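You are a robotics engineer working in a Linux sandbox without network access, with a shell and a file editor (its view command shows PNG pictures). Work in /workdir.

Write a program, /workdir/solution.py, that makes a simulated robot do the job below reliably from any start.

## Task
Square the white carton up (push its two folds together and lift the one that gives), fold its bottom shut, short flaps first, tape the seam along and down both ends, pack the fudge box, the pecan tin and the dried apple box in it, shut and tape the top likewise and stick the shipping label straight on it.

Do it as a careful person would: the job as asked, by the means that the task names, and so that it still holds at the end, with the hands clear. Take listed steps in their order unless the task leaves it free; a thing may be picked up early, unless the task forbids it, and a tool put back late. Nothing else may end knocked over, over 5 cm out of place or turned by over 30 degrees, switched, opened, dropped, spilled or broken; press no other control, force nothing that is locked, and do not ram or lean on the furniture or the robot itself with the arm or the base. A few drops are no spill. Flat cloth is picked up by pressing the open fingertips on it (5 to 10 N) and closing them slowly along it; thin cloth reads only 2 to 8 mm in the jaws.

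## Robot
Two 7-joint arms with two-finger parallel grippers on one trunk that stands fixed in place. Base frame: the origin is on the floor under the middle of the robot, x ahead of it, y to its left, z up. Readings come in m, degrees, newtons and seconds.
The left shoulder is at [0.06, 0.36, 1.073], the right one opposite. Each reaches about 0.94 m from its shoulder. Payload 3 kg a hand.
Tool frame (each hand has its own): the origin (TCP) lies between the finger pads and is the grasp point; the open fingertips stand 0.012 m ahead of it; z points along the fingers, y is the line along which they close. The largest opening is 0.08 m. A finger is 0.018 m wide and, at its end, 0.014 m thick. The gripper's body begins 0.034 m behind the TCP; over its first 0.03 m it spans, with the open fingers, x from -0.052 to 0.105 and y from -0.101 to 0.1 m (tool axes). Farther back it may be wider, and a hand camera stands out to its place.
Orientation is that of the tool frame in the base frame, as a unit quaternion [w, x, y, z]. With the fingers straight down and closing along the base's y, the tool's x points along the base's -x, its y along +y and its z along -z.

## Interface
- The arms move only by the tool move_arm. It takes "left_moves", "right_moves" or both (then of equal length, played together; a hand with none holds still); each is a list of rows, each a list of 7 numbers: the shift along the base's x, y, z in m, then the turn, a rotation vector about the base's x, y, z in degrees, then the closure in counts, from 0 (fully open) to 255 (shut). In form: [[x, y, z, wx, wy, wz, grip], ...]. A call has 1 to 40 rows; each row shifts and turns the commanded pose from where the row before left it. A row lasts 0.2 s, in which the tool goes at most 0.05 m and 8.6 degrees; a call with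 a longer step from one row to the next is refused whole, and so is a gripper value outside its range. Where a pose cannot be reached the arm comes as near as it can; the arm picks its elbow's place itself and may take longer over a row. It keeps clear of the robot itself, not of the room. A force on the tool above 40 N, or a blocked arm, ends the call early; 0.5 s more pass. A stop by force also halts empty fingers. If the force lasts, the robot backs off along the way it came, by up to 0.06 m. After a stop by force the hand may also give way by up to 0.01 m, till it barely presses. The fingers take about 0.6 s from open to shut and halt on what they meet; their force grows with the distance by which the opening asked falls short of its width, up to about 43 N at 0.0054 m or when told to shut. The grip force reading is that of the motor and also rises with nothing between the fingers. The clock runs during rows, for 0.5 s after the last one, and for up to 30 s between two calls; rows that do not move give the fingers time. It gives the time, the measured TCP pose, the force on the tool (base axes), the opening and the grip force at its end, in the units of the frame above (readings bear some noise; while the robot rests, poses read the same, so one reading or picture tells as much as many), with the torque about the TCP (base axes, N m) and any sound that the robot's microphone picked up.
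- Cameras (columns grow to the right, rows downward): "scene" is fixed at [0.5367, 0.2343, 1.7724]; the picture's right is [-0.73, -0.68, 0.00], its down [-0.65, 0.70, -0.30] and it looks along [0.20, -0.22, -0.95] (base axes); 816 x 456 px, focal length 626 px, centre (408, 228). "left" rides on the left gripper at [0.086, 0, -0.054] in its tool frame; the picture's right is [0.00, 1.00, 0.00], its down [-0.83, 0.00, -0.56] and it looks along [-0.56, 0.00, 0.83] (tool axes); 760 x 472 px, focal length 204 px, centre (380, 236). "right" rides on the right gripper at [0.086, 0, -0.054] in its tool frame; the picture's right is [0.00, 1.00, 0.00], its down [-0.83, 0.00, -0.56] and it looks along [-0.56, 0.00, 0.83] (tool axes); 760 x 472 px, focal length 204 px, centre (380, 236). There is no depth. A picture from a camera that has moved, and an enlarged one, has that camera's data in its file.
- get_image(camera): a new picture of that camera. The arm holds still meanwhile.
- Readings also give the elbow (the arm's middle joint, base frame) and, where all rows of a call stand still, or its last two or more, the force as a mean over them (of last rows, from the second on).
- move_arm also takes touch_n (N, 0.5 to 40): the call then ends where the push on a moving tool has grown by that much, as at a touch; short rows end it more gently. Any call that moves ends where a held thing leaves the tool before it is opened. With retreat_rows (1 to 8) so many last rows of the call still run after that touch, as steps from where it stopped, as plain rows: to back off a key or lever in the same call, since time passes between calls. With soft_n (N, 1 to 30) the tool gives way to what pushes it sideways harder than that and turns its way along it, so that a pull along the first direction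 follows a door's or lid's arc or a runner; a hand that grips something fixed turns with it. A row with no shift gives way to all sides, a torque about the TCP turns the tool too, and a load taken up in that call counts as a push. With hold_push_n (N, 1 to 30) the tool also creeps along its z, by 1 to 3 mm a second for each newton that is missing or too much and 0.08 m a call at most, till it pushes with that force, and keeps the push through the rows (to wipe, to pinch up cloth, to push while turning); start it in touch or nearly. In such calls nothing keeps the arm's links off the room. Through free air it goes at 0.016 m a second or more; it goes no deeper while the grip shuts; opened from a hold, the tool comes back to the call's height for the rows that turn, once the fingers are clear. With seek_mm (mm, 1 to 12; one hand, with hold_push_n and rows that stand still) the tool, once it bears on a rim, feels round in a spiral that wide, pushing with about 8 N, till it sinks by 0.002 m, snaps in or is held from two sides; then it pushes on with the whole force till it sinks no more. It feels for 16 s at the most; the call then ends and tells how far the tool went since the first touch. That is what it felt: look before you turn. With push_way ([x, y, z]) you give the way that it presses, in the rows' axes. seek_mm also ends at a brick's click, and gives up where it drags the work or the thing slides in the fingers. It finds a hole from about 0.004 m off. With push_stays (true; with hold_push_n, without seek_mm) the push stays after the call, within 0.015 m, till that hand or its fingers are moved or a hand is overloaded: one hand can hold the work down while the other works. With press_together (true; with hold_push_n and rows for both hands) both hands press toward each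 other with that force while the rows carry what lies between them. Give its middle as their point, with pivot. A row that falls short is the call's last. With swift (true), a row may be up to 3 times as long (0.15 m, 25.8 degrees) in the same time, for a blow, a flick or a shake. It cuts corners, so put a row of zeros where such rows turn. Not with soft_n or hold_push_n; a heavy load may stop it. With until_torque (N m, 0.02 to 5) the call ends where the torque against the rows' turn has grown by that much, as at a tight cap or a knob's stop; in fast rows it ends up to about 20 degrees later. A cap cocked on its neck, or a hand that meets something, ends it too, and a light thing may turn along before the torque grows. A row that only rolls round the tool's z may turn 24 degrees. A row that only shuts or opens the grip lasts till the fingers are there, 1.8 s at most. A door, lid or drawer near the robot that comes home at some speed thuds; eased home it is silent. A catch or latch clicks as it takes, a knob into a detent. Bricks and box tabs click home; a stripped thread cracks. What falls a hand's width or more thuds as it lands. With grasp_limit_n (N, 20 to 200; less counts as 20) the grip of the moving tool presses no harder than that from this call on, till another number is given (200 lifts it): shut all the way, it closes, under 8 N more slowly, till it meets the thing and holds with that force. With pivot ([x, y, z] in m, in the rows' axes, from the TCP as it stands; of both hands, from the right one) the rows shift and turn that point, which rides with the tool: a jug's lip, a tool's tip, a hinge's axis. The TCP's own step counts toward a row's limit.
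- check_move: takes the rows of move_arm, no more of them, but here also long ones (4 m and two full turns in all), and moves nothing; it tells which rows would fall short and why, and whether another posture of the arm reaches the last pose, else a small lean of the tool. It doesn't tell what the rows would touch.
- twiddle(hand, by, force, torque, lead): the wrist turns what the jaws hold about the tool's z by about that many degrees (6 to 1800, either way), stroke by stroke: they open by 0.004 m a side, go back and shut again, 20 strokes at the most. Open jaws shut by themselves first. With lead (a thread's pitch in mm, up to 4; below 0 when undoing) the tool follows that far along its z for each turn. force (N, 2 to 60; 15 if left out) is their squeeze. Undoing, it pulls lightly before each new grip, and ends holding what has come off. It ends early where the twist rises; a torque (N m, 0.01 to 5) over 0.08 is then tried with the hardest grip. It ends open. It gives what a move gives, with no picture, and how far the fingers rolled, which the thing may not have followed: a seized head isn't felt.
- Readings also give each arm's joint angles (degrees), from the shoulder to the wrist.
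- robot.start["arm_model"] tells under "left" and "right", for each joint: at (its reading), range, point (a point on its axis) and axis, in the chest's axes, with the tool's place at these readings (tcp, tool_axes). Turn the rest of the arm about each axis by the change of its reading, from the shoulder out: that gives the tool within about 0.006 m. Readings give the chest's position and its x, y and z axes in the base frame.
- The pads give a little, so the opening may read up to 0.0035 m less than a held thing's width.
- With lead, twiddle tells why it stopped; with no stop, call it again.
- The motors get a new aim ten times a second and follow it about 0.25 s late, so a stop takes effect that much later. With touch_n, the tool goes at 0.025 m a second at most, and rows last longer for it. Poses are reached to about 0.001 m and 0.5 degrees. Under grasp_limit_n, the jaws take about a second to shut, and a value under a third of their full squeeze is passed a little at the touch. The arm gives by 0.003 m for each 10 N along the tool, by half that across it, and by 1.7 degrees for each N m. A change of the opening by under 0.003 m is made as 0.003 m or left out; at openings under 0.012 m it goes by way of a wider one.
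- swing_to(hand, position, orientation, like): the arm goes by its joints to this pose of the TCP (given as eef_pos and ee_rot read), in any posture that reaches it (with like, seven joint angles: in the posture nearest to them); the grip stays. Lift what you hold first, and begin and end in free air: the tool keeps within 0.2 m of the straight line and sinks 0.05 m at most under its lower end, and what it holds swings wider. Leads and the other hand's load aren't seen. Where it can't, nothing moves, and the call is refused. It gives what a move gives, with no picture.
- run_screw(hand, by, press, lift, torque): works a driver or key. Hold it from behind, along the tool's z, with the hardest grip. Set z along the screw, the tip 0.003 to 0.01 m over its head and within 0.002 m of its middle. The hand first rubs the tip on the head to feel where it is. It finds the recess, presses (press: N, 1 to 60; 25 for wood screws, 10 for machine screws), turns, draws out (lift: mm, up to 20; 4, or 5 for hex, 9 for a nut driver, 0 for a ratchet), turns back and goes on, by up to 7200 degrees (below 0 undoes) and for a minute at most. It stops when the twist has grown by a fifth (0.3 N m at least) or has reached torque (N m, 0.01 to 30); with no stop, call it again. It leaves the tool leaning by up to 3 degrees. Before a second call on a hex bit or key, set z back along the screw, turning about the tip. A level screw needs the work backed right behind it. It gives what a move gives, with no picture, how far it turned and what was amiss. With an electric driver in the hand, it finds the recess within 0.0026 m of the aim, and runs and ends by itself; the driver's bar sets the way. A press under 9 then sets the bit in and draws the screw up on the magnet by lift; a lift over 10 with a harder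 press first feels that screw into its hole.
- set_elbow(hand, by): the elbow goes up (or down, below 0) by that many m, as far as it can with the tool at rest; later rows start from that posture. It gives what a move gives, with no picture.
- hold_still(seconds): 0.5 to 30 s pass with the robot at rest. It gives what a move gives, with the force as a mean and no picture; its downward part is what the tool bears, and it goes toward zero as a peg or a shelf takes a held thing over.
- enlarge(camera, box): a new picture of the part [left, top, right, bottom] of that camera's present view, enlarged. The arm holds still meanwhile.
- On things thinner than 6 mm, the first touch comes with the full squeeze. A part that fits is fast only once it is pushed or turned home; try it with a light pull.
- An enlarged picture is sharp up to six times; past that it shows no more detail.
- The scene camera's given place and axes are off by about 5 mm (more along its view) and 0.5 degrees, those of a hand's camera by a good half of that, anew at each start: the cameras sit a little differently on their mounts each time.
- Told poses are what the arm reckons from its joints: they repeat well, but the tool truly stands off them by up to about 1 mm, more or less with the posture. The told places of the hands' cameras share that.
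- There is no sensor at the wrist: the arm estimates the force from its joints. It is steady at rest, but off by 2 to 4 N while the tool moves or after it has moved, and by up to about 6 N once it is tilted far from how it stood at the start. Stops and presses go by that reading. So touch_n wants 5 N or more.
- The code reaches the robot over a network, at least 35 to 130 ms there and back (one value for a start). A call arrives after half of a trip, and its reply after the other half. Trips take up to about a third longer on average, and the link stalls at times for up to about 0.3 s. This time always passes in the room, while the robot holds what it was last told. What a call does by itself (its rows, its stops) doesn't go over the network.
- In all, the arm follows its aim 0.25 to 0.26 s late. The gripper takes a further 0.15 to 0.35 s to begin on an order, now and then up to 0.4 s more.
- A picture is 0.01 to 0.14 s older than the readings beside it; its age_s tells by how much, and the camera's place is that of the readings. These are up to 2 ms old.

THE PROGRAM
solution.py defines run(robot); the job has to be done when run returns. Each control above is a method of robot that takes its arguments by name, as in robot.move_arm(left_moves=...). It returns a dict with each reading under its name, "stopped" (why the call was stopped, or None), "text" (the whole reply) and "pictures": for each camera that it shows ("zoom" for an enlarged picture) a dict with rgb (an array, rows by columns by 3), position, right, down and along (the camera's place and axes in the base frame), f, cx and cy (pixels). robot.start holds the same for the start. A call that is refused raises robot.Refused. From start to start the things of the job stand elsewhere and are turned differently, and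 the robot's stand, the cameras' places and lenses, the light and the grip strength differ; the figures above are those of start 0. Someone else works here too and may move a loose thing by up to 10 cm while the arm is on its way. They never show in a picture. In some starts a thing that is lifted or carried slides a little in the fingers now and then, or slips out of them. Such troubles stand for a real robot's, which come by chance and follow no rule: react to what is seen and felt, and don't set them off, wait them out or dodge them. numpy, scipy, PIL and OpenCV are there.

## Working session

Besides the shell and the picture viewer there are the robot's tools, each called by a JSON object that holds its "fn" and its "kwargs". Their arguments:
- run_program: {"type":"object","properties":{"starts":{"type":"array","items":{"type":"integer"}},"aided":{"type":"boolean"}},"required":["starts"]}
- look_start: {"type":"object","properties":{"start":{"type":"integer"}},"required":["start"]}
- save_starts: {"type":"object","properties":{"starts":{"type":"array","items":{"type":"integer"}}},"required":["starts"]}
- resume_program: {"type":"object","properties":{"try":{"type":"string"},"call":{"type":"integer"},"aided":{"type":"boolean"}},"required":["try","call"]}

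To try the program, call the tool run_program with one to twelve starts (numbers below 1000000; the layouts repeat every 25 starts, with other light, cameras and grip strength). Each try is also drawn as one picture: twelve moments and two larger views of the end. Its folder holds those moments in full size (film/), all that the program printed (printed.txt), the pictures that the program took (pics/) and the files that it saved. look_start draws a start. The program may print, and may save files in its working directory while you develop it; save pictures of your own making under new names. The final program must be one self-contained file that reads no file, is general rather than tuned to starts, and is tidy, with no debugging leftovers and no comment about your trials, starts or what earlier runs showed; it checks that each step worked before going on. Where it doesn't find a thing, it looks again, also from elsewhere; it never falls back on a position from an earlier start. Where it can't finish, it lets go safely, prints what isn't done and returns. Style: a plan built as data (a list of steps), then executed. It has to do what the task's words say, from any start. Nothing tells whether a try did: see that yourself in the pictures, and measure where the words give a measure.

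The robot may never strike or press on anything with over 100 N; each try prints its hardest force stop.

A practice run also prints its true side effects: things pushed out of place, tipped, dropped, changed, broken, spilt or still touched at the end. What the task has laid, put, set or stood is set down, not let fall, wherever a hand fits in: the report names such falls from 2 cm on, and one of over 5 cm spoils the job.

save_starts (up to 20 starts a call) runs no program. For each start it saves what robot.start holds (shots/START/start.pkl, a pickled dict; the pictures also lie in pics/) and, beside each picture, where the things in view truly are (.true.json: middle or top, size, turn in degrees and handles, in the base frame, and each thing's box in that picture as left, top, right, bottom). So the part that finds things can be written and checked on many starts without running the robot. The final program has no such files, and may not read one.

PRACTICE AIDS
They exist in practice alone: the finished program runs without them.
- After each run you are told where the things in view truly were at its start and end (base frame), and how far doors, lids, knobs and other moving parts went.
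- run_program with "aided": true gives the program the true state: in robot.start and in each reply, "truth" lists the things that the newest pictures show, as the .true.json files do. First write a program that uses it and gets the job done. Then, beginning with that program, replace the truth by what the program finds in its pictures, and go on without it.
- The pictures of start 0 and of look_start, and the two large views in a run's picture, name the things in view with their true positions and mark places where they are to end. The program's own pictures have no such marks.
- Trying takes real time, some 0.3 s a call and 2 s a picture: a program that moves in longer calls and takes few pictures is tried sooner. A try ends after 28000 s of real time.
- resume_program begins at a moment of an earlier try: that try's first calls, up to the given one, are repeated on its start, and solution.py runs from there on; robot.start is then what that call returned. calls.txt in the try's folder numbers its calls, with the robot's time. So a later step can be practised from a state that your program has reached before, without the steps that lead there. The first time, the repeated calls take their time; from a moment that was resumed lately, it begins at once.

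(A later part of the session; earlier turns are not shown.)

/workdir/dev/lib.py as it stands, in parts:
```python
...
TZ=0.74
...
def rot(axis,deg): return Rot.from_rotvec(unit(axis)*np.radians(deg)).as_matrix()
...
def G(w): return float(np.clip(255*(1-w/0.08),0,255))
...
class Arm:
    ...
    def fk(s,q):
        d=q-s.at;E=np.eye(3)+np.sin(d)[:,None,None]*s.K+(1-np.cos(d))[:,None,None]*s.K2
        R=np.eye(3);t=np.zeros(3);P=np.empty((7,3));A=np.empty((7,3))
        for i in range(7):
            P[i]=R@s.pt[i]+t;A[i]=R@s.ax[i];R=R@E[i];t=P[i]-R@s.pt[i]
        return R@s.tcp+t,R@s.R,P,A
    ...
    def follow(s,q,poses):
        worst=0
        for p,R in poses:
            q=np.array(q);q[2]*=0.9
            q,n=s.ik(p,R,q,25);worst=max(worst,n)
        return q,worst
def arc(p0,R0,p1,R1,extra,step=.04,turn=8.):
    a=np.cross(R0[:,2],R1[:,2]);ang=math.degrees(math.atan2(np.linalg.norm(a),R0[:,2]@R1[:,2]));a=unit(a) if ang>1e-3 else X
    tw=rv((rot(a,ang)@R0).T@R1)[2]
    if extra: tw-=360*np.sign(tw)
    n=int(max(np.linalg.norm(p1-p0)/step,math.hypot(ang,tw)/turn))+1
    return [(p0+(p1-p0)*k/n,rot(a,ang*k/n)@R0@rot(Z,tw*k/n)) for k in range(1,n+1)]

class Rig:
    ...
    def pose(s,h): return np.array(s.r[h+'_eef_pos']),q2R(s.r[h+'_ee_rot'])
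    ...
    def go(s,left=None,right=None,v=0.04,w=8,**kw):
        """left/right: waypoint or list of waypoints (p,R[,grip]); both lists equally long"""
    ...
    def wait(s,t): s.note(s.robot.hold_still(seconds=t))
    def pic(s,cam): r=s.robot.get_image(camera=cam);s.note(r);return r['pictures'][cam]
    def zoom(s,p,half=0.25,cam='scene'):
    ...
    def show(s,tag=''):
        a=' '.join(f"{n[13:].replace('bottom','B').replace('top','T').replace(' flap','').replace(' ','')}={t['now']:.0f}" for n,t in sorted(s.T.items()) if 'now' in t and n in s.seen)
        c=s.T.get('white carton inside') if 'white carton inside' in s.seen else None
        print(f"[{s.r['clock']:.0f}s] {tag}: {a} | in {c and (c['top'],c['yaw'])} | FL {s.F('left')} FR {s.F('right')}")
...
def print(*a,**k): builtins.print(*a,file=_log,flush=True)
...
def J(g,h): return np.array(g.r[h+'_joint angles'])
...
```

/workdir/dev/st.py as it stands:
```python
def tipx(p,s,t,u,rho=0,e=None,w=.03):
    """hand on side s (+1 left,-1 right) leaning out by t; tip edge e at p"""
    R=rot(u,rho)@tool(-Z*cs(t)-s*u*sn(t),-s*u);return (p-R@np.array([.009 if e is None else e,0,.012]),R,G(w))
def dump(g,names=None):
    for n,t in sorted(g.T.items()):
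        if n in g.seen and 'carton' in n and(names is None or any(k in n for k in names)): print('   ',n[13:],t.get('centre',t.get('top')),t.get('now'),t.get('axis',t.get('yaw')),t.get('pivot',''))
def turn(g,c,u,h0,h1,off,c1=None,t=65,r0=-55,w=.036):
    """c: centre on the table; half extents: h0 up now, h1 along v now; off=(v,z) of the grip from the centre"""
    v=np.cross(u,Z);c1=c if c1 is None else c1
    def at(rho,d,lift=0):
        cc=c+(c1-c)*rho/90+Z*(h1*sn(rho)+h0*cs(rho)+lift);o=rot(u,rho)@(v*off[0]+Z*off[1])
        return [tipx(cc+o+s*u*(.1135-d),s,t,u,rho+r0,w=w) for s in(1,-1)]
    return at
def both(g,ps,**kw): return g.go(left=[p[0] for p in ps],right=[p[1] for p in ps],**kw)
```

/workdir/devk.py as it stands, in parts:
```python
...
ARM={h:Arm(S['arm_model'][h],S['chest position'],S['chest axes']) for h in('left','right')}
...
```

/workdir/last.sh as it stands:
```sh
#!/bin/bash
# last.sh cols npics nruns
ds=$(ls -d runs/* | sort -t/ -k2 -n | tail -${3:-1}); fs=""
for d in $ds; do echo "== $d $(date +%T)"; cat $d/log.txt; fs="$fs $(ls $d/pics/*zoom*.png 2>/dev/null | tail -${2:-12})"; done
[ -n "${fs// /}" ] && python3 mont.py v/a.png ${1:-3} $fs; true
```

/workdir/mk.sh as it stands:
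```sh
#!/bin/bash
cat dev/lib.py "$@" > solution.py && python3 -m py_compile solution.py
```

View /workdir/runs/025_start37/film.png

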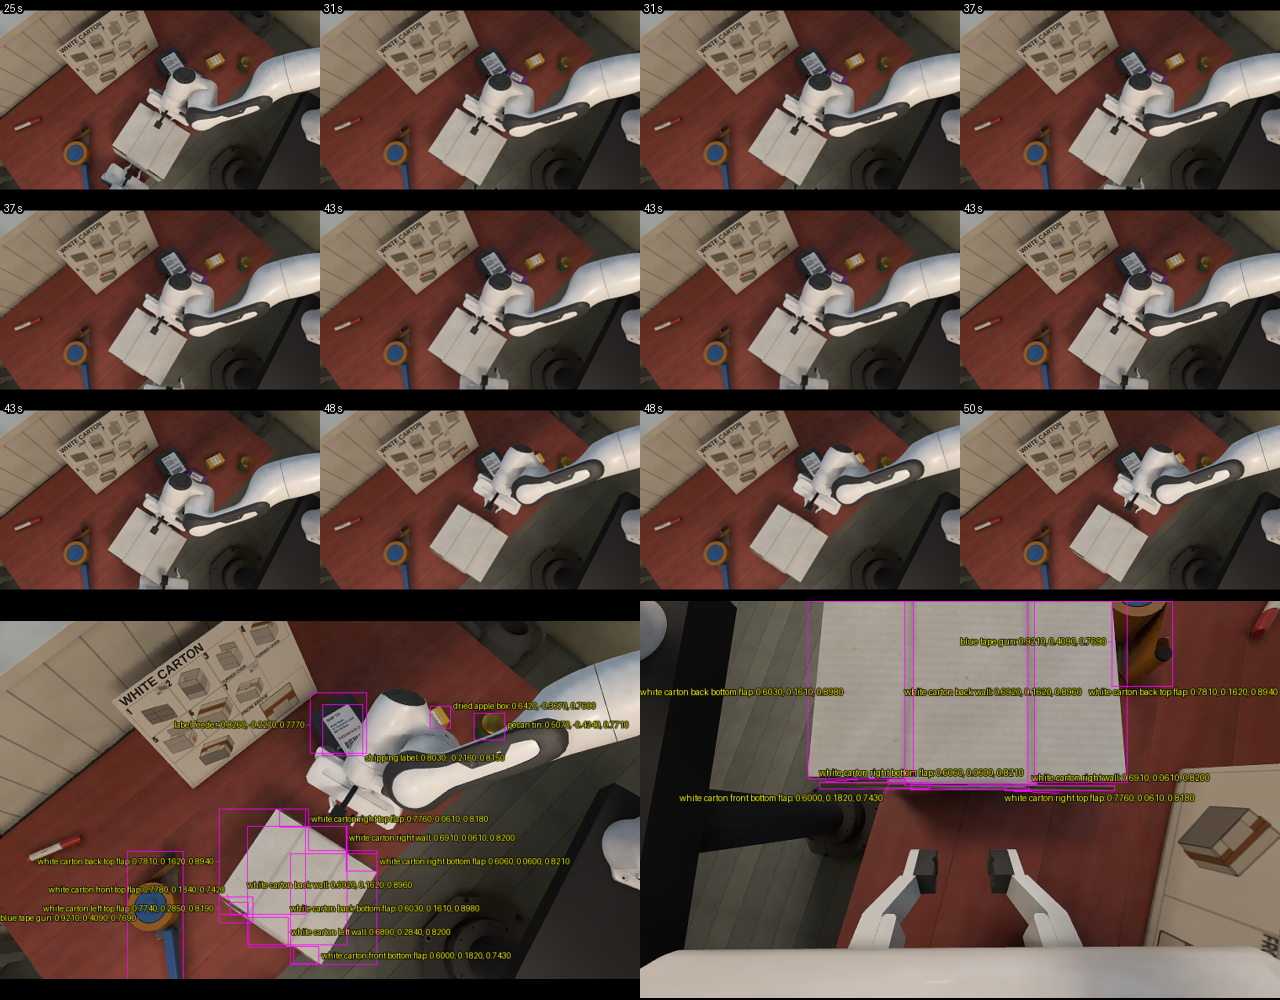

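```bash
cd /workdir && cat runs/023_start37/solution.py | sed -n '/^def main/,$p'; cat runs/023_start37/log.txt; cat runs/025_start37/printed.txt; cat mont.py devu.py devk.py
```

```text
def main(robot):
    g=Rig(robot,(G(.03),G(.03)));u=rot(Z,1)@Y;v=np.cross(u,Z);C=np.array([.643,.177,TZ])+v*.044
    P=lambda a,b,c:C+a*u+b*v+c*Z
    C1=P(-.06,-.01,0)
    at=turn(g,C,u,.0785,.1255,(-.02,.044),C1)
    g.go(left=[tipx(P(.13,0,.05),1,55,u),tipx(P(.13,0,.17),1,40,u),tipx(P(.1,0,.165),1,40,u,e=-.009)],v=.02)
    g.go(left=tipx(P(.1,0,.155),1,40,u,e=-.009),v=.003);g.show('left holds')
    g.go(right=[tipx(P(-.13,0,.165),-1,20,u),tipx(P(-.14,0,.14),-1,50,u,-20),at(0,-.015)[1]],v=.015,w=6)
    g.go(right=at(0,0)[1],v=.004);g.show('right there');print(J(g,'right'))
    g.go(left=[tipx(P(.1,0,.17),1,40,u,e=-.009),tipx(P(.14,0,.17),1,40,u),at(0,-.02)[0]],v=.015,w=6);g.show('left off')
    g.go(left=at(0,0)[0],v=.004);g.show('left there');print(J(g,'left'))
    both(g,[at(0,.005)],v=.002);g.show('squeezed');g.zoom(P(0,0,.07),.3)
    for a in(0,30,60):
        both(g,[at(r,.005,.008) for r in range(a,a+31,5)],v=.015,w=5);g.show(f'rho {a+30}');print(J(g,'left'),J(g,'right'))
    g.zoom(P(0,0,.1),.3);dump(g,['wall'])
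    both(g,[at(90,.005,0)],v=.002);g.show('down')
    both(g,[at(90,-.003,0)],v=.002);both(g,[at(90,-.03,0)],v=.01);g.pic('scene');g.show('released');dump(g,['wall']);print(C1)
    both(g,[[tipx(C1+s*u*.15+Z*.21,s,70,u) for s in(1,-1)]]);g.zoom(C1+Z*.15,.3);print(J(g,'left'),J(g,'right'));g.show('ready')
[31s] left holds: backB=0 backT=0 backwall=91 frontB=0 frontT=0 leftB=0 leftT=0 leftwall=89 rightB=0 rightT=-0 rightwall=89 | in None | FL [ 1.5 -3.1  7.2] FR [ 0.2 -2.2  7.7]
[36s] right there: backB=0 backT=0 backwall=91 frontB=0 frontT=0 leftB=0 leftT=0 leftwall=89 rightB=0 rightT=-0 rightwall=89 | in None | FL [ 1.1 -2.3  6.5] FR [ 1.6 -3.4 -1.8]
[-31.4  95.8  74.  108.1  -2.   -9.1  25.9]
[40s] left off: backB=0 backT=0 backwall=132 frontB=0 frontT=0 leftB=0 leftT=0 leftwall=48 rightB=0 rightT=-0 rightwall=48 | in ([0.642, 0.266, 0.818], -90.0) | FL [ 2.9 -0.8  0.4] FR [ 0.5 -1.  -2.4]
[41s] left there: backB=0 backT=0 backwall=133 frontB=0 frontT=0 leftB=0 leftT=0 leftwall=47 rightB=0 rightT=-0 rightwall=47 | in ([0.643, 0.262, 0.82], -90.0) | FL [2.2 5.5 0.4] FR [ 0.7 -6.2 -2.4]
[-49.   45.3  41.9 116.1  72.5  49.9 -25.1]
[43s] squeezed: backB=0 backT=0 backwall=132 frontB=0 frontT=0 leftB=0 leftT=0 leftwall=48 rightB=0 rightT=-0 rightwall=48 | in ([0.643, 0.262, 0.819], -90.0) | FL [ 2.2 11.7  2. ] FR [  0.7 -13.2  -1.9]
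[45s] rho 30: backB=0 backT=0 backwall=132 frontB=0 frontT=2 leftB=0 leftT=0 leftwall=48 rightB=0 rightT=-0 rightwall=48 | in ([0.646, 0.239, 0.901], -88.0) | FL [ 2.6 10.3  0.9] FR [  2.1 -10.6  -3.9]
[-40.7  36.3  37.6 111.   60.9  54.9  20.6] [-29.1  70.8  68.9 104.3  18.7  10.5  54.3]
[47s] rho 60: backB=0 backT=0 backwall=137 frontB=0 frontT=2 leftB=0 leftT=0 leftwall=43 rightB=0 rightT=-0 rightwall=43 | in ([0.66, 0.229, 0.929], -83.0) | FL [ 0.4 -0.5  0.5] FR [ 1.2 -1.5 -2.3]
[-31.4  40.9  31.2  98.2  49.7  66.5  59.1] [-23.5  63.8  59.7  91.6  23.3  35.9  82.7]
[49s] rho 90: backB=0 backT=-0 backwall=140 frontB=0 frontT=1 leftB=0 leftT=0 leftwall=40 rightB=0 rightT=-0 rightwall=40 | in ([0.674, 0.219, 0.911], -83.0) | FL [ 2.4 -2.4 -0.1] FR [ 1.3 -0.9 -2. ]
[-23.9  54.4  25.9  80.7  44.2  81.   89.5] [-17.   70.2  51.   74.3  25.8  59.  106. ]
    back wall [0.712, 0.108, 0.866] 139.8 [0.0, 0.0, 1.0] [0.724, -0.001, 0.866]
    left wall [0.643, 0.269, 0.866] 40.2 [0.0, 0.0, 1.0] [0.697, 0.217, 0.866]
    right wall [0.668, 0.048, 0.866] 40.2 [0.0, 0.0, 1.0] [0.614, 0.1, 0.866]
[50s] down: backB=0 backT=-0 backwall=140 frontB=0 leftB=0 leftT=0 leftwall=40 rightB=0 rightT=-0 rightwall=40 | in ([0.674, 0.219, 0.911], -83.0) | FL [ 2.4 -3.3  0.8] FR [ 0.9 -0.4 -1. ]
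[53s] released: backB=0 backwall=140 frontB=0 frontT=1 leftB=0 leftT=0 leftwall=40 rightB=0 rightT=-0 rightwall=40 | in ([0.674, 0.219, 0.911], -83.0) | FL [ 2.5 -3.6  1. ] FR [ 1.4  0.9 -2. ]
    back wall [0.712, 0.108, 0.866] 139.8 [0.0, 0.0, 1.0] [0.724, -0.001, 0.866]
    left wall [0.643, 0.269, 0.866] 40.2 [0.0, 0.0, 1.0] [0.697, 0.217, 0.866]
    right wall [0.667, 0.048, 0.866] 40.2 [0.0, 0.0, 1.0] [0.613, 0.1, 0.866]
[0.678  0.1176 0.74  ]
[-38.8  36.7  34.6 106.4  54.8  67.9  48.9] [-38.4  62.3  66.5 106.2  29.1  32.7  69.4]
[55s] ready: backB=0 backwall=140 frontB=0 frontT=1 leftB=0 leftT=0 leftwall=40 rightB=0 rightT=-0 rightwall=40 | in ([0.664, 0.222, 0.911], -78.0) | FL [ 2.4 -2.   1.1] FR [ 0.5  0.2 -2.3]
import sys,glob
from PIL import Image, ImageDraw
out=sys.argv[1]; cols=int(sys.argv[2]); fs=sys.argv[3:]
ims=[Image.open(f).convert('RGB') for f in fs]
w=max(i.width for i in ims);h=max(i.height for i in ims)
sc=min(1,1640/(w*cols))
w=int(w*sc);h=int(h*sc)
W=Image.new('RGB',(w*cols,h*((len(ims)+cols-1)//cols)))
for k,(i,f) in enumerate(zip(ims,fs)):
    i=i.resize((int(i.width*sc),int(i.height*sc)),Image.LANCZOS)
    ImageDraw.Draw(i).text((4,4),f.split('/')[-1],fill=(255,255,0))
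    W.paste(i,((k%cols)*w,(k//cols)*h))
W.save(out)
import json,numpy as np,cv2
from PIL import Image
def load(f):
    p=json.load(open(f.replace('.png','.json')))
    for k in('position','right','down','along'): p[k]=np.array(p[k])
    p['rgb']=np.array(Image.open(f).convert('RGB'));return p
def ray(p,u,v):
    d=p['along']+(u-p['cx'])/p['f']*p['right']+(v-p['cy'])/p['f']*p['down'];return d/np.linalg.norm(d)
def onz(p,u,v,z):
    d=ray(p,u,v);return p['position']+d*(z-p['position'][2])/d[2]
def tri(obs):
    A=np.zeros((3,3));b=np.zeros(3)
    for p,u,v in obs:
        d=ray(p,u,v);M=np.eye(3)-np.outer(d,d);A+=M;b+=M@p['position']
    x=np.linalg.solve(A,b)
    return x,[round(float(np.linalg.norm(np.cross(x-p['position'],ray(p,u,v)))),4) for p,u,v in obs]
def ortho(p,z,x0,x1,y0,y1,res):
    xs=np.arange(x1,x0,-res);ys=np.arange(y1,y0,-res)
    X,Y=np.meshgrid(xs,ys,indexing='ij')
    d=np.stack([X,Y,np.full_like(X,z)],-1)-p['position'];zz=d@p['along']
    u=p['cx']+p['f']*(d@p['right'])/zz;v=p['cy']+p['f']*(d@p['down'])/zz
    return cv2.remap(p['rgb'],(u-0.5).astype('f4'),(v-0.5).astype('f4'),cv2.INTER_LINEAR)
exec(open('dev/lib.py').read().split('import builtins')[0])
import pickle
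def cs(d): return math.cos(math.radians(d))
def sn(d): return math.sin(math.radians(d))
S=pickle.load(open('shots/0/start.pkl','rb'))
ARM={h:Arm(S['arm_model'][h],S['chest position'],S['chest axes']) for h in('left','right')}
def path(h,wps,q=None,show=True):
    A=ARM[h];q=A.at if q is None else q;p0,R0=A.fk(q)[:2]
    for p,R in wps:
        w=rv(R@R0.T);k=int(max(np.linalg.norm(p-p0)/.04,np.linalg.norm(w)/10))+1;worst=0
        for i in range(1,k+1):
            q,n=A.ik(p0+(p-p0)*i/k,Rot.from_rotvec(w*i/k,degrees=True).as_matrix()@R0,q);worst=max(worst,n)
        p0,R0=p,R
        if show: print(np.degrees(q).round(),round(worst,4),'elbow',A.fk(q)[2][3].round(2))
    return q
```

```bash
cd /workdir && cat > dev/e1.py <<'EOF'
def main(robot):
    g=Rig(robot,(0,G(.03)));u=rot(Z,.7)@Y;v=np.cross(u,Z);C=np.array([.690,.1725,TZ])
    P=lambda a,b,c:C+a*u+b*v+c*Z
    C1=P(-.06,-.01,0)
    at=turn(g,P(-.006,0,0),u,.0785,.1255,(-.02,.044),C1)
    g.go(left=[tipx(P(.16,-.1,.12),1,65,u),at(0,-.03)[0]],right=[tipx(P(-.16,0,.16),-1,50,u,-20),at(0,-.03)[1]],v=.02,w=6);g.show('there')
    both(g,[at(0,-.002)],v=.01);g.show('near')
    both(g,[at(0,.005)],v=.002);g.show('squeezed');g.zoom(P(0,0,.07),.3)
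    for a in(0,30,60):
        both(g,[at(r,.005,.008) for r in range(a,a+31,5)],v=.015,w=5);g.show(f'rho {a+30}');print(J(g,'left'),J(g,'right'))
    g.zoom(P(0,0,.1),.3);dump(g,['wall'])
    both(g,[at(90,.005,0)],v=.002);g.show('down')
    both(g,[at(90,-.003,0)],v=.002);both(g,[at(90,-.03,0)],v=.01);g.pic('scene');g.show('released');dump(g);print(C1)
    both(g,[[tipx(C1+s*u*.15+Z*.21,s,70,u) for s in(1,-1)]]);g.zoom(C1+Z*.15,.3);print(J(g,'left'),J(g,'right'));g.show('ready')
EOF
./mk.sh dev/st.py dev/e1.py
```

```text
(no output)
```

{"fn": "resume_program", "kwargs": {"try": "025_start37", "call": 29, "aided": true}}

```text
start 37: the program ran to its end; ended at 68 s after 15 calls; force stops 0; side effects: none; picture: runs/026_start37/film.png
truly, at the start (base frame, m): fudge box middle [0.677, -0.237, 0.758], turned 3.0 degrees; white carton inside top [0.643, 0.178, 0.818], turned -89.0 degrees; pecan tin middle [0.507, -0.434, 0.771], turned -43.0 degrees; dried apple box middle [0.642, -0.367, 0.76], turned -29.0 degrees; shipping label middle [0.803, -0.216, 0.815], turned -115.0 degrees; white carton left bottom flap middle [0.602, 0.213, 0.748], turned to 0.0 degrees (shut 90.0, open 0.0); white carton left wall middle [0.687, 0.214, 0.748], turned to 2.0 degrees (shut 90.0, open 0.0); white carton front bottom flap middle [0.599, 0.177, 0.742], turned to 0.0 degrees (shut 90.0, open 0.0); white carton left top flap middle [0.772, 0.216, 0.748], turned to 0.0 degrees (shut 90.0, open 0.0); white carton front top flap middle [0.776, 0.18, 0.742], turned to 0.0 degrees (shut 90.0, open 0.0); white carton back bottom flap middle [0.601, 0.027, 0.751], turned to 0.0 degrees (shut 90.0, open 0.0); white carton back wall middle [0.69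, 0.029, 0.751], turned to 178.0 degrees (shut 90.0, open 0.0); white carton back top flap middle [0.779, 0.031, 0.751], turned to 0.0 degrees (shut 90.0, open 0.0)
truly, at the end (base frame, m): white carton middle [0.638, 0.156, 0.743], turned -96.0 degrees; pecan tin middle [0.507, -0.434, 0.771], turned -43.0 degrees; shipping label middle [0.803, -0.216, 0.815], turned -115.0 degrees; white carton left wall middle [0.649, 0.248, 0.818], turned to 75.2 degrees (shut 90.0, open 0.0); white carton left top flap middle [0.734, 0.238, 0.816], turned to 1.5 degrees (shut 90.0, open 0.0); white carton right top flap middle [0.71, 0.018, 0.816], turned to 1.4 degrees (shut 90.0, open 0.0); white carton right wall middle [0.625, 0.026, 0.818], turned to 75.2 degrees (shut 90.0, open 0.0); white carton back wall middle [0.637, 0.118, 0.892], turned to 104.8 degrees (shut 90.0, open 0.0); white carton back top flap middle [0.725, 0.108, 0.89], turned to 0.1 degrees (shut 90.0, open 0.0); white carton left bottom flap middle [0.57, 0.235, 0.814], turned to 35.6 degrees (shut 90.0, open 0.0); white carton back bottom flap middle [0.549, 0.128, 0.894], turned to 0.0 degrees (shut 90.0, open 0.0); white carton right bottom flap middle [0.541, 0.035, 0.819], turned to 0.0 degrees (shut 90.0, open 0.0); white carton front top flap middle [0.726, 0.146, 0.742], turned to 1.3 degrees (shut 90.0, open 0.0); white carton front bottom flap middle [0.55, 0.165, 0.74], turned to -7.9 degrees (shut 90.0, open 0.0); label feeder middle [0.826, -0.227, 0.777], turned -115.0 degrees; blue tape gun middle [0.921, 0.409, 0.769], turned -44.0 degrees
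truly, parts that move: white carton left bottom flap turns from 90 (shut) to 0 (open) degrees: 0 at the start, 0 to 75.6 on the way, 35.6 at the end; white carton left wall turns from 90 (shut) to 0 (open) degrees: 2 at the start, 2 to 89.4 on the way, 75.2 at the end; white carton front bottom flap turns from 90 (shut) to 0 (open) degrees: 0 at the start, -9.7 to 0 on the way, -7.9 at the end; white carton left top flap turns from 90 (shut) to 0 (open) degrees: 0 at the start, 0 to 4.1 on the way, 1.5 at the end; white carton front top flap turns from 90 (shut) to 0 (open) degrees: 0 at the start, 0 to 1.3 on the way, 1.3 at the end; white carton back bottom flap turns from 90 (shut) to 0 (open) degrees: 0 at the start, 0 to 0 on the way, 0 at the end; white carton back wall turns from 90 (shut) to 0 (open) degrees: 178 at the start, 90.6 to 178 on the way, 104.8 at the end; white carton back top flap turns from 90 (shut) to 0 (open) degrees: 0 at the start, 0 to 0.1 on the way, 0.1 at the end
```

```bash
cd /workdir && ./last.sh 2 4 1
```

```text
== runs/026_start37 15:03:27
[54s] there: backB=0 backT=0 backwall=98 frontB=-3 frontT=0 leftB=38 leftT=0 leftwall=82 rightB=0 rightT=-0 rightwall=82 | in None | FL [ 3.  -1.6  0.2] FR [ 0.7 -0.6 -1.5]
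[55s] near: backB=0 backT=0 backwall=97 frontB=-3 frontT=0 leftB=38 leftT=0 leftwall=83 rightB=0 rightT=-0 rightwall=83 | in None | FL [2.4 2.9 0.3] FR [ 0.6 -2.8 -2.7]
[56s] squeezed: backB=0 backT=0 backwall=91 frontB=-1 frontT=0 leftB=37 leftT=0 leftwall=89 rightB=0 rightT=-0 rightwall=89 | in None | FL [1.1 8.9 0. ] FR [  1.  -10.7  -2. ]
[58s] rho 30: backB=0 backT=0 backwall=107 leftB=37 leftT=0 leftwall=73 rightB=0 rightT=-0 rightwall=73 | in ([0.64, 0.173, 0.869], -83.0) | FL [ 2.3  2.1 -0.5] FR [ 0.4 -3.8 -3.7]
[-42.8  38.3  41.9 110.9  58.9  52.1  22.4] [-26.7  64.2  65.8 102.5  39.3  14.4  40.3]
[60s] rho 60: backB=0 backT=0 backwall=108 leftB=37 leftT=0 leftwall=72 rightB=0 rightT=-0 rightwall=72 | in ([0.645, 0.16, 0.899], -81.0) | FL [1.5 0.1 1.8] FR [ 1.  -3.2 -2.4]
[-33.3  42.1  34.2  97.8  47.6  65.1  60.3] [-19.   56.6  51.5  90.7  38.2  40.2  74.9]
[62s] rho 90: backB=0 backT=0 backwall=108 leftB=36 leftT=4 leftwall=72 rightB=0 rightT=7 rightwall=72 | in None | FL [ 2.6 -0.8  2.2] FR [ 2.1 -2.8 -3.4]
[-25.3  54.8  28.4  80.8  42.6  79.4  90.3] [-12.9  65.   42.7  74.2  36.4  61.6 101.7]
    back wall [0.647, 0.116, 0.896] 106.8 [-1.0, 0.08, 0.0] [0.638, 0.007, 0.898]
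    left wall [0.657, 0.246, 0.818] 73.2 [-1.0, 0.08, 0.0] [0.655, 0.226, 0.89]
    right wall [0.64, 0.024, 0.825] 73.2 [-1.0, 0.08, 0.0] [0.641, 0.044, 0.753]
[64s] down: backB=0 backT=0 backwall=105 frontB=-8 frontT=1 leftB=36 leftT=4 leftwall=75 rightB=0 rightT=5 rightwall=75 | in None | FL [ 2.  -1.2  1.5] FR [ 1.2 -1.4 -2.7]
[66s] released: backB=0 backT=0 backwall=105 frontB=-8 frontT=1 leftB=36 leftT=2 leftwall=75 rightB=0 rightT=1 rightwall=75 | in None | FL [ 2.5 -3.7  1.6] FR [ 0.9  0.4 -3. ]
    back bottom flap [0.549, 0.128, 0.894] 0.0 [-0.11, -0.99, 0.0] [0.587, 0.123, 0.893]
    back top flap [0.725, 0.108, 0.89] 0.1 [0.11, 0.99, 0.0] [0.687, 0.113, 0.891]
    back wall [0.637, 0.118, 0.892] 104.8 [-0.99, 0.11, 0.02] [0.625, 0.009, 0.89]
    front bottom flap [0.55, 0.165, 0.74] -7.9 [0.11, 0.99, 0.0] [0.587, 0.161, 0.744]
    front top flap [0.726, 0.146, 0.742] 1.3 [-0.11, -0.99, 0.0] [0.688, 0.15, 0.742]
    left bottom flap [0.57, 0.235, 0.814] 35.6 [-0.01, -0.25, 0.97] [0.603, 0.253, 0.819]
    left top flap [0.734, 0.238, 0.816] 1.5 [0.01, 0.25, -0.97] [0.696, 0.243, 0.817]
    left wall [0.649, 0.248, 0.818] 75.2 [-0.99, 0.11, 0.02] [0.649, 0.227, 0.89]
    right bottom flap [0.541, 0.035, 0.819] 0.0 [0.01, 0.25, -0.97] [0.579, 0.031, 0.818]
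    right top flap [0.71, 0.018, 0.816] 1.4 [-0.01, -0.25, 0.97] [0.672, 0.021, 0.816]
    right wall [0.625, 0.026, 0.818] 75.2 [-0.99, 0.11, 0.02] [0.626, 0.046, 0.745]
[0.6807 0.1124 0.74  ]
[-40.7  38.1  37.6 105.9  52.5  66.4  50.5] [-32.9  52.6  58.2 104.4  45.5  38.9  60.5]
[68s] ready: backB=0 backT=0 backwall=105 frontB=-8 frontT=1 leftB=36 leftT=2 leftwall=75 rightB=0 rightT=1 rightwall=75 | in None | FL [ 1.7 -2.3  0.6] FR [ 1.2 -0.8 -2.5]
```

View /workdir/v/a.png

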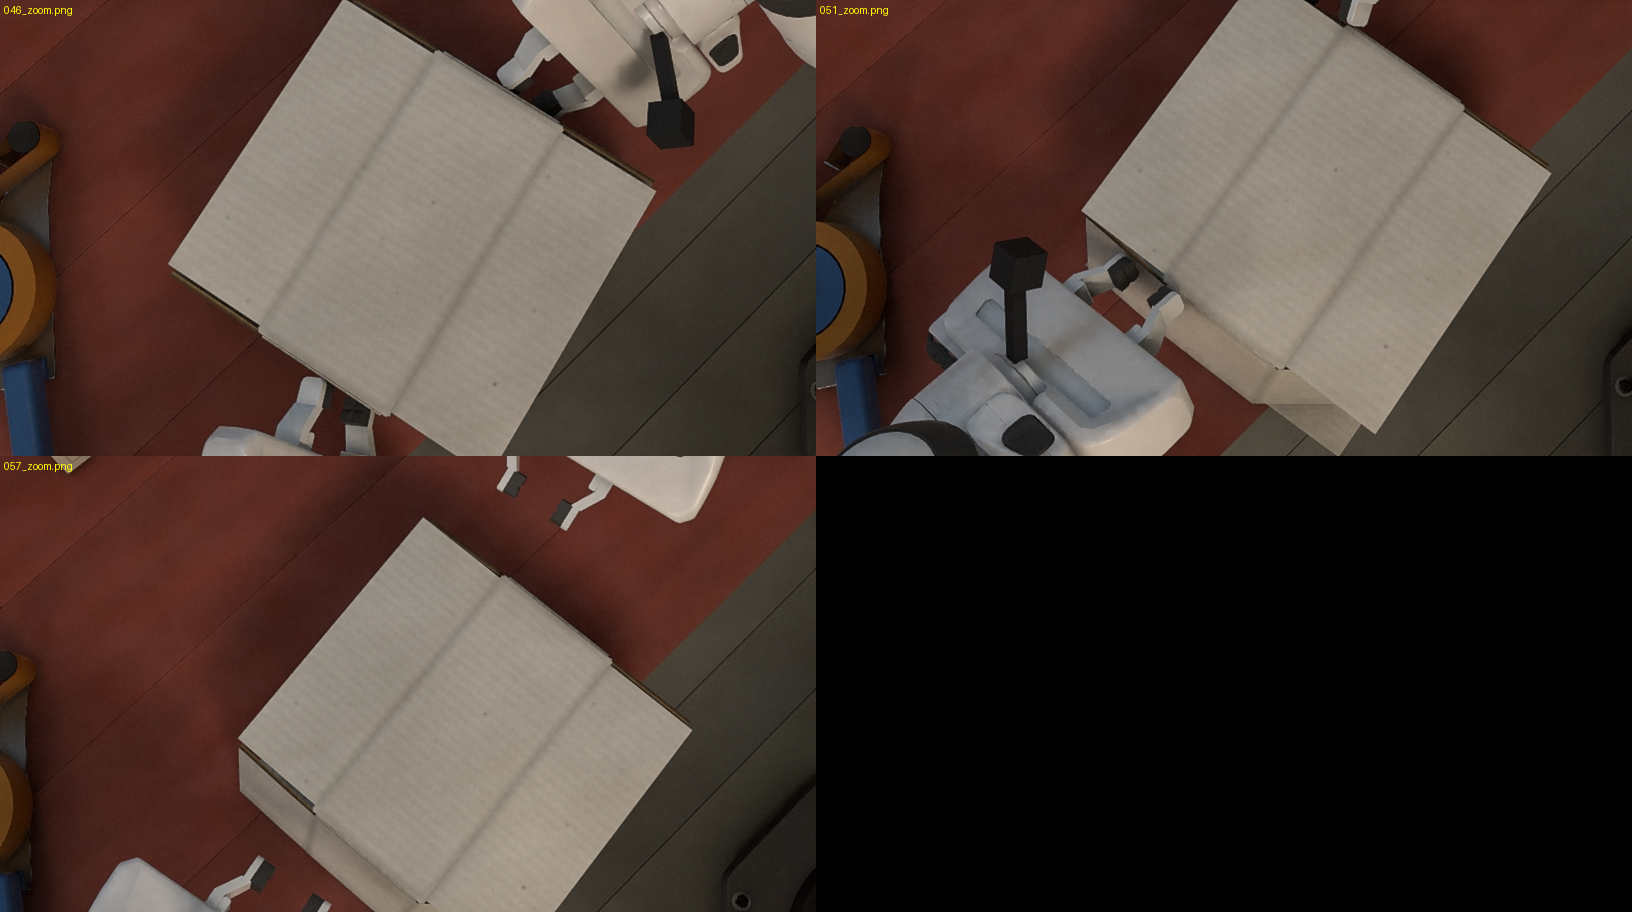

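```bash
cd /workdir && cat > dev/e1.py <<'EOF'
def main(robot):
    g=Rig(robot,(0,G(.03)));u=rot(Z,.7)@Y;v=np.cross(u,Z);C=np.array([.690,.1725,TZ])
    P=lambda a,b,c:C+a*u+b*v+c*Z
    C1=P(-.06,-.01,0)
    at=turn(g,P(-.006,0,0),u,.0785,.1255,(-.02,.044),C1)
    g.go(left=[tipx(P(.16,-.1,.12),1,65,u),at(0,-.03)[0]],right=[tipx(P(-.16,0,.16),-1,50,u,-20),at(0,-.03)[1]],v=.02,w=6)
    both(g,[at(0,-.002)],v=.01)
    def sh(t):
        g.show(t);b=g.T['white carton back wall'];print('     ',b['centre'],b['axis'],'eL',((g.pose('left')[0]-g.cmd['left'][0])*1000).round(1),'eR',((g.pose('right')[0]-g.cmd['right'][0])*1000).round(1),g.r['left_wrist_torque'],g.r['right_wrist_torque'])
    d=.008
    both(g,[at(0,d)],v=.002);sh('squeezed')
    both(g,[at(0,d,.004)],v=.002);sh('lift4')
    both(g,[at(0,d,.012)],v=.002);sh('lift12');g.wait(2);sh('wait')
    for a in(3,6,10,15,20,30,45,60,75,90):
        both(g,[at(a,d,.012)],v=.006,w=3);sh(f'rho {a}')
    g.zoom(P(0,0,.1),.3);dump(g,['wall'])
EOF
./mk.sh dev/st.py dev/e1.py
```

```text
(no output)
```

{"fn": "resume_program", "kwargs": {"try": "025_start37", "call": 29, "aided": true}}

```text
start 37: the program ran to its end; ended at 74 s after 18 calls; force stops 0; side effects: gift carton right is still touched; gift carton left top is still touched; gift carton back top is still touched; picture: runs/027_start37/film.png
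truly, at the start (base frame, m): fudge box middle [0.677, -0.237, 0.758], turned 3.0 degrees; white carton inside top [0.643, 0.178, 0.818], turned -89.0 degrees; pecan tin middle [0.507, -0.434, 0.771], turned -43.0 degrees; dried apple box middle [0.642, -0.367, 0.76], turned -29.0 degrees; shipping label middle [0.803, -0.216, 0.815], turned -115.0 degrees; white carton left bottom flap middle [0.602, 0.213, 0.748], turned to 0.0 degrees (shut 90.0, open 0.0); white carton left wall middle [0.687, 0.214, 0.748], turned to 2.0 degrees (shut 90.0, open 0.0); white carton front bottom flap middle [0.599, 0.177, 0.742], turned to 0.0 degrees (shut 90.0, open 0.0); white carton left top flap middle [0.772, 0.216, 0.748], turned to 0.0 degrees (shut 90.0, open 0.0); white carton front top flap middle [0.776, 0.18, 0.742], turned to 0.0 degrees (shut 90.0, open 0.0); white carton back bottom flap middle [0.601, 0.027, 0.751], turned to 0.0 degrees (shut 90.0, open 0.0); white carton back wall middle [0.69, 0.029, 0.751], turned to 178.0 degrees (shut 90.0, open 0.0); white carton back top flap middle [0.779, 0.031, 0.751], turned to 0.0 degrees (shut 90.0, open 0.0)
truly, at the end (base frame, m): white carton middle [0.626, 0.146, 0.789], turned -84.0 degrees; fudge box middle [0.677, -0.237, 0.758], turned 3.0 degrees; pecan tin middle [0.507, -0.434, 0.771], turned -43.0 degrees; dried apple box middle [0.642, -0.367, 0.76], turned -29.0 degrees; shipping label middle [0.803, -0.216, 0.815], turned -115.0 degrees; white carton right top flap middle [0.744, 0.023, 0.843], turned to 0.0 degrees (shut 90.0, open 0.0); white carton right wall middle [0.664, 0.018, 0.871], turned to 67.5 degrees (shut 90.0, open 0.0); white carton left top flap middle [0.72, 0.244, 0.818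], turned to 0.1 degrees (shut 90.0, open 0.0); white carton left wall middle [0.64, 0.239, 0.846], turned to 67.5 degrees (shut 90.0, open 0.0); white carton back top flap middle [0.76, 0.115, 0.896], turned to 5.4 degrees (shut 90.0, open 0.0); white carton back wall middle [0.678, 0.11, 0.929], turned to 112.5 degrees (shut 90.0, open 0.0); white carton right bottom flap middle [0.584, 0.012, 0.899], turned to 0.0 degrees (shut 90.0, open 0.0); white carton left bottom flap middle [0.566, 0.213, 0.867], turned to 34.7 degrees (shut 90.0, open 0.0); white carton front top flap middle [0.711, 0.152, 0.763], turned to 5.9 degrees (shut 90.0, open 0.0); white carton back bottom flap middle [0.594, 0.105, 0.958], turned to 0.1 degrees (shut 90.0, open 0.0); white carton front bottom flap middle [0.541, 0.139, 0.81], turned to -12.9 degrees (shut 90.0, open 0.0)
truly, parts that move: white carton left bottom flap turns from 90 (shut) to 0 (open) degrees: 0 at the start, 0 to 37.5 on the way, 34.7 at the end; white carton left wall turns from 90 (shut) to 0 (open) degrees: 2 at the start, 2 to 89.1 on the way, 67.5 at the end; white carton front bottom flap turns from 90 (shut) to 0 (open) degrees: 0 at the start, -13.7 to 0 on the way, -12.9 at the end; white carton left top flap turns from 90 (shut) to 0 (open) degrees: 0 at the start, 0 to 0.2 on the way, 0.1 at the end; white carton front top flap turns from 90 (shut) to 0 (open) degrees: 0 at the start, 0 to 5.9 on the way, 5.9 at the end; white carton back bottom flap turns from 90 (shut) to 0 (open) degrees: 0 at the start, 0 to 0.1 on the way, 0.1 at the end; white carton back wall turns from 90 (shut) to 0 (open) degrees: 178 at the start, 90.9 to 178 on the way, 112.5 at the end; white carton back top flap turns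 from 90 (shut) to 0 (open) degrees: 0 at the start, 0 to 5.5 on the way, 5.4 at the end
```

```bash
cd /workdir && ./last.sh 2 4 1
```

```text
== runs/027_start37 15:05:33
[56s] squeezed: backB=0 backT=0 backwall=91 frontB=-1 frontT=0 leftB=37 leftT=0 leftwall=89 rightB=0 rightT=-0 rightwall=89 | in None | FL [ 0.8 13.8  0.2] FR [  1.  -15.4  -1.3]
      [0.693, 0.168, 0.896] [-1.0, -0.02, 0.01] eL [ 0.6  9.2 -0.5] eR [ 2.4 -7.3 -0. ] [0.16, 0.17, -0.73] [0.51, 0.03, 0.12]
[57s] lift4: backB=0 backT=0 backwall=91 frontB=-1 frontT=0 leftB=37 leftT=0 leftwall=89 rightB=0 rightT=-0 rightwall=89 | in None | FL [ 1.2 13.4 -0.6] FR [  0.7 -15.3  -0.6]
      [0.693, 0.168, 0.899] [-1.0, -0.02, 0.01] eL [ 0.6  9.4 -1. ] eR [ 2.6 -7.3 -0.5] [0.16, 0.12, -0.74] [0.43, 0.11, 0.06]
[59s] lift12: backB=0 backT=0 backwall=91 frontB=-1 frontT=0 leftB=37 leftT=0 leftwall=89 rightB=0 rightT=-0 rightwall=89 | in None | FL [ 1.7 13.6 -1.6] FR [  0.9 -16.4  -2.5]
      [0.693, 0.168, 0.907] [-1.0, -0.02, 0.01] eL [ 0.8  9.5 -1.1] eR [ 2.7 -6.7 -0.5] [0.04, 0.06, -0.83] [0.56, 0.15, 0.09]
[61s] wait: backB=0 backT=0 backwall=91 frontB=-1 frontT=0 leftB=37 leftT=0 leftwall=89 rightB=0 rightT=-0 rightwall=89 | in None | FL [ 1.7 13.5 -1.9] FR [  1.  -16.4  -2.5]
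      [0.693, 0.168, 0.907] [-1.0, -0.02, 0.01] eL [ 0.8  9.5 -1.1] eR [ 2.8 -6.7 -0.5] [0.0, 0.06, -0.84] [0.56, 0.15, 0.11]
[62s] rho 3: backB=0 backT=0 backwall=91 frontB=-1 frontT=0 leftB=37 leftT=0 leftwall=89 rightB=0 rightT=-0 rightwall=89 | in None | FL [ 2.2 13.5 -3.4] FR [  0.1 -13.7  -3.1]
      [0.696, 0.166, 0.914] [-1.0, -0.03, 0.06] eL [ 0.3  9.1 -0.7] eR [ 2.8 -7.3 -0.3] [-0.13, -0.04, -0.88] [0.47, 0.21, 0.0]
[63s] rho 6: backB=0 backT=0 backwall=91 frontB=-1 frontT=0 leftB=37 leftT=0 leftwall=89 rightB=0 rightT=-0 rightwall=89 | in ([0.648, 0.165, 0.849], -89.0) | FL [ 1.9 13.6 -1.9] FR [  2.  -14.6  -1.9]
      [0.701, 0.164, 0.92] [-0.99, -0.03, 0.11] eL [ 0.6  9.4 -0.3] eR [ 3.6 -7.2  0.1] [-0.13, 0.13, -0.85] [0.47, 0.25, 0.11]
[64s] rho 10: backB=0 backT=0 backwall=105 frontB=-9 frontT=1 leftB=36 leftT=0 leftwall=75 rightB=0 rightT=0 rightwall=75 | in None | FL [2.3 9.3 0.7] FR [  1.2 -10.2  -2.1]
      [0.689, 0.161, 0.914] [-0.99, -0.1, 0.02] eL [0.1 5.8 0.9] eR [ 2.8 -4.9  0.9] [-0.04, 0.09, -0.77] [0.63, 0.2, 0.04]
[65s] rho 15: backB=0 backT=0 backwall=110 frontB=-13 frontT=1 leftB=37 leftT=0 leftwall=70 rightB=0 rightT=0 rightwall=70 | in ([0.637, 0.186, 0.849], -85.0) | FL [2.7 4.  0. ] FR [ 0.8 -3.8 -3.5]
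      [0.686, 0.158, 0.928] [-1.0, -0.07, 0.03] eL [-0.2  2.7  0.2] eR [ 0.7 -0.9  0.3] [-0.01, 0.04, -0.76] [0.48, 0.17, 0.25]
[66s] rho 20: backB=0 backT=0 backwall=111 frontB=-13 frontT=1 leftB=37 leftT=0 leftwall=69 rightB=0 rightT=0 rightwall=69 | in ([0.637, 0.183, 0.862], -84.0) | FL [ 2.6  3.3 -0.3] FR [ 0.3 -3.8 -3.4]
      [0.692, 0.155, 0.937] [-0.99, -0.07, 0.11] eL [0.8 2.1 0.3] eR [ 0.6 -0.8 -0.2] [0.03, 0.07, -0.85] [0.42, 0.16, 0.18]
[68s] rho 30: backB=0 backT=0 backwall=111 frontB=-13 frontT=1 leftB=37 leftT=0 leftwall=69 rightB=0 rightT=0 rightwall=69 | in ([0.637, 0.178, 0.881], -80.0) | FL [ 1.4  2.5 -0.3] FR [ 1.1 -5.4 -3.1]
      [0.704, 0.149, 0.945] [-0.96, -0.11, 0.26] eL [-0.2  2.1  0.2] eR [ 1.1 -2.   0.1] [0.09, 0.13, -0.74] [0.41, 0.27, 0.34]
[69s] rho 45: backB=0 backT=0 backwall=112 frontB=-13 frontT=1 leftB=36 leftT=0 leftwall=68 rightB=0 rightT=0 rightwall=68 | in ([0.639, 0.17, 0.907], -78.0) | FL [0.4 0.9 0.1] FR [ 1.4 -3.7 -1.3]
      [0.717, 0.14, 0.955] [-0.88, -0.1, 0.46] eL [0.1 1.6 0.6] eR [ 0.3 -1.3  0.1] [0.18, 0.0, -0.52] [0.32, 0.18, 0.37]
[71s] rho 60: backB=0 backT=0 backwall=112 frontB=-14 frontT=2 leftB=36 leftT=0 leftwall=68 rightB=0 rightT=0 rightwall=68 | in ([0.644, 0.163, 0.916], -76.0) | FL [2.2 0.2 0.7] FR [ 1.  -3.9 -1.7]
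      [0.728, 0.13, 0.954] [-0.82, -0.1, 0.56] eL [0.3 0.9 0. ] eR [ 0.7 -1.2 -0.4] [0.01, 0.02, -0.54] [0.29, 0.13, 0.31]
[72s] rho 75: backB=0 backT=0 backwall=113 frontB=-14 frontT=5 leftB=36 leftT=0 leftwall=67 rightB=0 rightT=0 rightwall=67 | in ([0.641, 0.156, 0.908], -76.0) | FL [ 3.3 -0.5  2.3] FR [ 1.4 -2.7 -1.9]
      [0.725, 0.121, 0.945] [-0.82, -0.12, 0.56] eL [1.  1.  0.4] eR [ 0.2 -0.6 -0.3] [0.02, 0.25, -0.59] [0.4, 0.26, 0.34]
[74s] rho 90: backB=0 backT=6 backwall=112 frontB=-12 frontT=6 leftB=35 leftT=0 leftwall=68 rightB=0 rightT=0 rightwall=68 | in ([0.61, 0.153, 0.875], -84.0) | FL [ 3.8 -2.5 27.8] FR [ 1.8 -4.6 -3. ]
      [0.679, 0.11, 0.928] [-0.94, -0.07, 0.33] eL [ 3.3 -1.4 13.1] eR [ 0.3 -3.   0.2] [-0.22, -0.5, -0.58] [0.48, 0.39, 0.32]
    back wall [0.678, 0.11, 0.929] 112.4 [-0.94, -0.06, 0.33] [0.689, 0.001, 0.939]
    left wall [0.64, 0.238, 0.846] 67.6 [-0.94, -0.06, 0.33] [0.666, 0.219, 0.914]
    right wall [0.664, 0.018, 0.871] 67.6 [-0.94, -0.06, 0.33] [0.639, 0.038, 0.803]
```

```bash
cd /workdir && cat v/k1.py; cat > v/k2.py <<'EOF'
exec(open('devk.py').read());exec(open('dev/st.py').read())
u=Y;v=X
for cx,cy in((.66,.17),(.72,.05),(.60,.3)):
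  for t in(65,78,90):
    for h,s in(('left',1),('right',-1)):
        A=ARM[h];q=A.at.copy();out=[]
        p0,R0=A.fk(q)[:2]
        for r in(0,-30,-60,-90,-60,-30,0,30,60,90,120,150,180):
            p,R,_=tipx(np.array([cx,cy,.87])+s*u*.1135,s,t,u,r)
            q,e=A.follow(q,arc(p0,R0,p,R,0));p0,R0=p,R
            d=np.degrees(q).round().astype(int)
            out.append(f"{r}:{'X' if e>.002 else ''}{d[1]},{d[4]},{d[5]},{d[6]}")
        print(cx,cy,t,h[0],' '.join(out[3:]))
EOF
python3 - < v/k2.py
```

```text
from devk import *
lo,hi=np.array(S['arm_model']['left']['range']).T
def solve(h,poses,e3):
    A=ARM[h];q=A.at.copy();q[2]=np.radians(e3);p0,R0=A.fk(q)[:2];best=None
    for extra in(0,1):
        q1=q.copy()
        for p,R in arc(p0,R0,*poses[0],extra): q1[2]+=.3*(np.radians(e3)-q1[2]);q1,e=A.ik(p,R,q1,30)
        out=[]
        for p,R in poses: q1[2]+=.3*(np.radians(e3)-q1[2]);q1,e=A.ik(p,R,q1,60);out.append((np.degrees(q1),e))
        m=min(min((o[0]-lo).min(),(hi-o[0]).min())-o[1]*3000 for o in out)
        if best is None or m>best[0]: best=(m,out)
    return best
u=Y;v=X
for c in([.62,.08],[.67,.2],[.6,.25]):
  print('centre',c)
  for t in(45,60,72):
    for r0 in(-45,-60):
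      line=''
      for h,s in(('left',1),('right',-1)):
        for cam in(1,-1):
            poses=[]
            for rho in(0,30,60,90):
                R=rot(u,rho+r0)@tool(-Z*cs(t)-s*u*sn(t),-s*u*cam)
                p=np.array([*c,TZ+.1255*sn(rho)+.0785*cs(rho)])+rot(u,rho)@(v*-.0225+Z*.0485)+s*u*.1135
                poses.append((p-R@np.array([.009*cam,0,.012]),R))
            m,out=solve(h,poses,20);line+=f' {h[0]}{"in " if cam>0 else "out"} {m:5.0f}'
            if c[0]==.62 and t==60 and r0==-60: print('    ',h,cam,out[0][0].round(),out[-1][0].round())
      print(t,r0,line)
0.66 0.17 65 l -90:39,99,83,-67 -60:35,93,73,-33 -30:34,81,71,2 0:37,68,77,37 30:44,61,90,69 60:54,59,105,99 90:X73,98,142,117 120:X90,103,172,117 150:X97,104,177,117 180:X87,50,177,117
0.66 0.17 65 r -90:44,133,65,-73 -60:41,124,51,-37 -30:41,106,46,5 0:43,88,54,46 30:49,79,68,80 60:56,77,83,109 90:X50,92,96,117 120:X36,99,95,117 150:X79,102,12,117 180:X97,162,-31,88
0.66 0.17 78 l -90:44,86,89,-61 -60:42,84,86,-30 -30:42,79,85,2 0:43,74,89,34 30:47,70,95,65 60:50,69,102,95 90:X60,91,125,117 120:X90,110,170,117 150:X97,99,177,117 180:X97,103,177,117
0.66 0.17 78 r -90:47,116,69,-64 -60:46,112,64,-31 -30:46,105,62,3 0:47,97,65,38 30:49,92,71,70 60:52,90,78,100 90:X49,95,82,117 120:X46,99,62,117 150:X97,162,-31,53 180:X97,162,-31,51
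0.66 0.17 90 l -90:50,77,97,-56 -60:50,77,97,-27 -30:50,78,98,2 0:50,79,99,32 30:49,79,99,61 60:48,79,99,91 90:X50,90,110,117 120:X55,98,131,117 150:X82,88,165,117 180:X97,50,177,117
0.66 0.17 90 r -90:52,103,76,-56 -60:52,103,76,-26 -30:52,103,76,3 0:52,103,76,32 30:51,103,76,62 60:51,103,76,92 90:X55,90,61,117 120:X87,80,13,117 150:X97,162,-31,49 180:X97,162,-31,79
0.72 0.05 65 l -90:45,109,73,-65 -60:41,102,63,-30 -30:41,88,62,8 0:44,75,71,45 30:52,67,85,78 60:62,66,100,109 90:X62,92,124,117 120:X74,101,156,117 150:X97,107,177,117 180:X97,106,177,117
0.72 0.05 65 r -90:46,118,67,-67 -60:43,109,56,-31 -30:43,94,55,10 0:46,79,64,48 30:53,72,79,81 60:63,71,94,112 90:X54,82,104,117 120:X42,86,112,117 150:X97,107,177,117 180:X97,106,177,117
0.72 0.05 78 l -90:50,95,80,-57 -60:48,92,77,-25 -30:48,87,77,8 0:50,82,81,40 30:53,78,87,72 60:57,77,94,103 90:X51,84,102,117 120:X51,92,112,117 150:X79,70,164,117 180:X85,72,169,117
0.72 0.05 78 r -90:51,103,74,-58 -60:49,99,70,-25 -30:49,93,70,8 0:51,87,74,42 30:54,84,81,74 60:58,82,88,104 90:X46,63,74,117 120:X35,99,89,117 150:X97,162,-31,32 180:X97,162,-31,93
0.72 0.05 90 l -90:56,85,89,-51 -60:56,86,90,-21 -30:56,87,90,8 0:55,87,90,38 30:55,87,91,67 60:54,88,91,97 90:X47,98,97,117 120:X48,84,58,117 150:X97,162,-31,50 180:X97,162,-31,81
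0.72 0.05 90 r -90:56,92,83,-51 -60:57,93,83,-21 -30:57,93,83,8 0:56,93,84,38 30:55,94,84,67 60:54,94,84,97 90:X48,98,83,117 120:X47,100,52,117 150:X97,162,-31,38 180:X97,162,-31,86
0.6 0.3 65 l -90:38,85,91,-67 -60:33,80,82,-35 -30:32,70,80,-2 0:35,59,85,31 30:42,51,97,62 60:51,49,112,91 90:62,60,130,117 120:X95,99,177,117 150:X97,103,177,117 180:X90,43,177,117
0.6 0.3 65 r -90:46,148,60,-77 -60:44,139,43,-43 -30:44,117,35,2 0:46,95,42,46 30:50,85,57,81 60:56,83,72,110 90:X46,102,90,117 120:X47,100,72,117 150:X84,100,3,117 180:X97,162,-31,54
0.6 0.3 78 l -90:43,74,97,-62 -60:41,72,94,-32 -30:41,68,94,-2 0:42,63,97,29 30:45,60,103,59 60:49,59,110,89 90:54,65,120,117 120:X73,77,156,117 150:X80,74,164,117 180:X95,46,177,117
0.6 0.3 78 r -90:49,130,63,-67 -60:48,124,56,-35 -30:48,116,53,1 0:49,107,55,36 30:51,101,61,69 60:53,99,68,99 90:X53,98,66,117 120:X65,101,42,117 150:X97,162,-31,10 180:X97,162,-31,68
0.6 0.3 90 l -90:49,65,104,-59 -60:49,66,106,-30 -30:49,67,107,-1 0:49,68,107,28 30:48,68,108,57 60:48,68,109,87 90:47,69,109,117 120:X41,58,123,117 150:X97,108,177,117 180:X97,46,177,117
0.6 0.3 90 r -90:53,115,69,-58 -60:53,114,68,-29 -30:53,114,67,0 0:53,113,67,29 30:53,113,66,59 60:52,113,66,88 90:52,110,63,117 120:X75,101,25,117 150:X97,113,-4,117 180:X97,162,-31,97
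```

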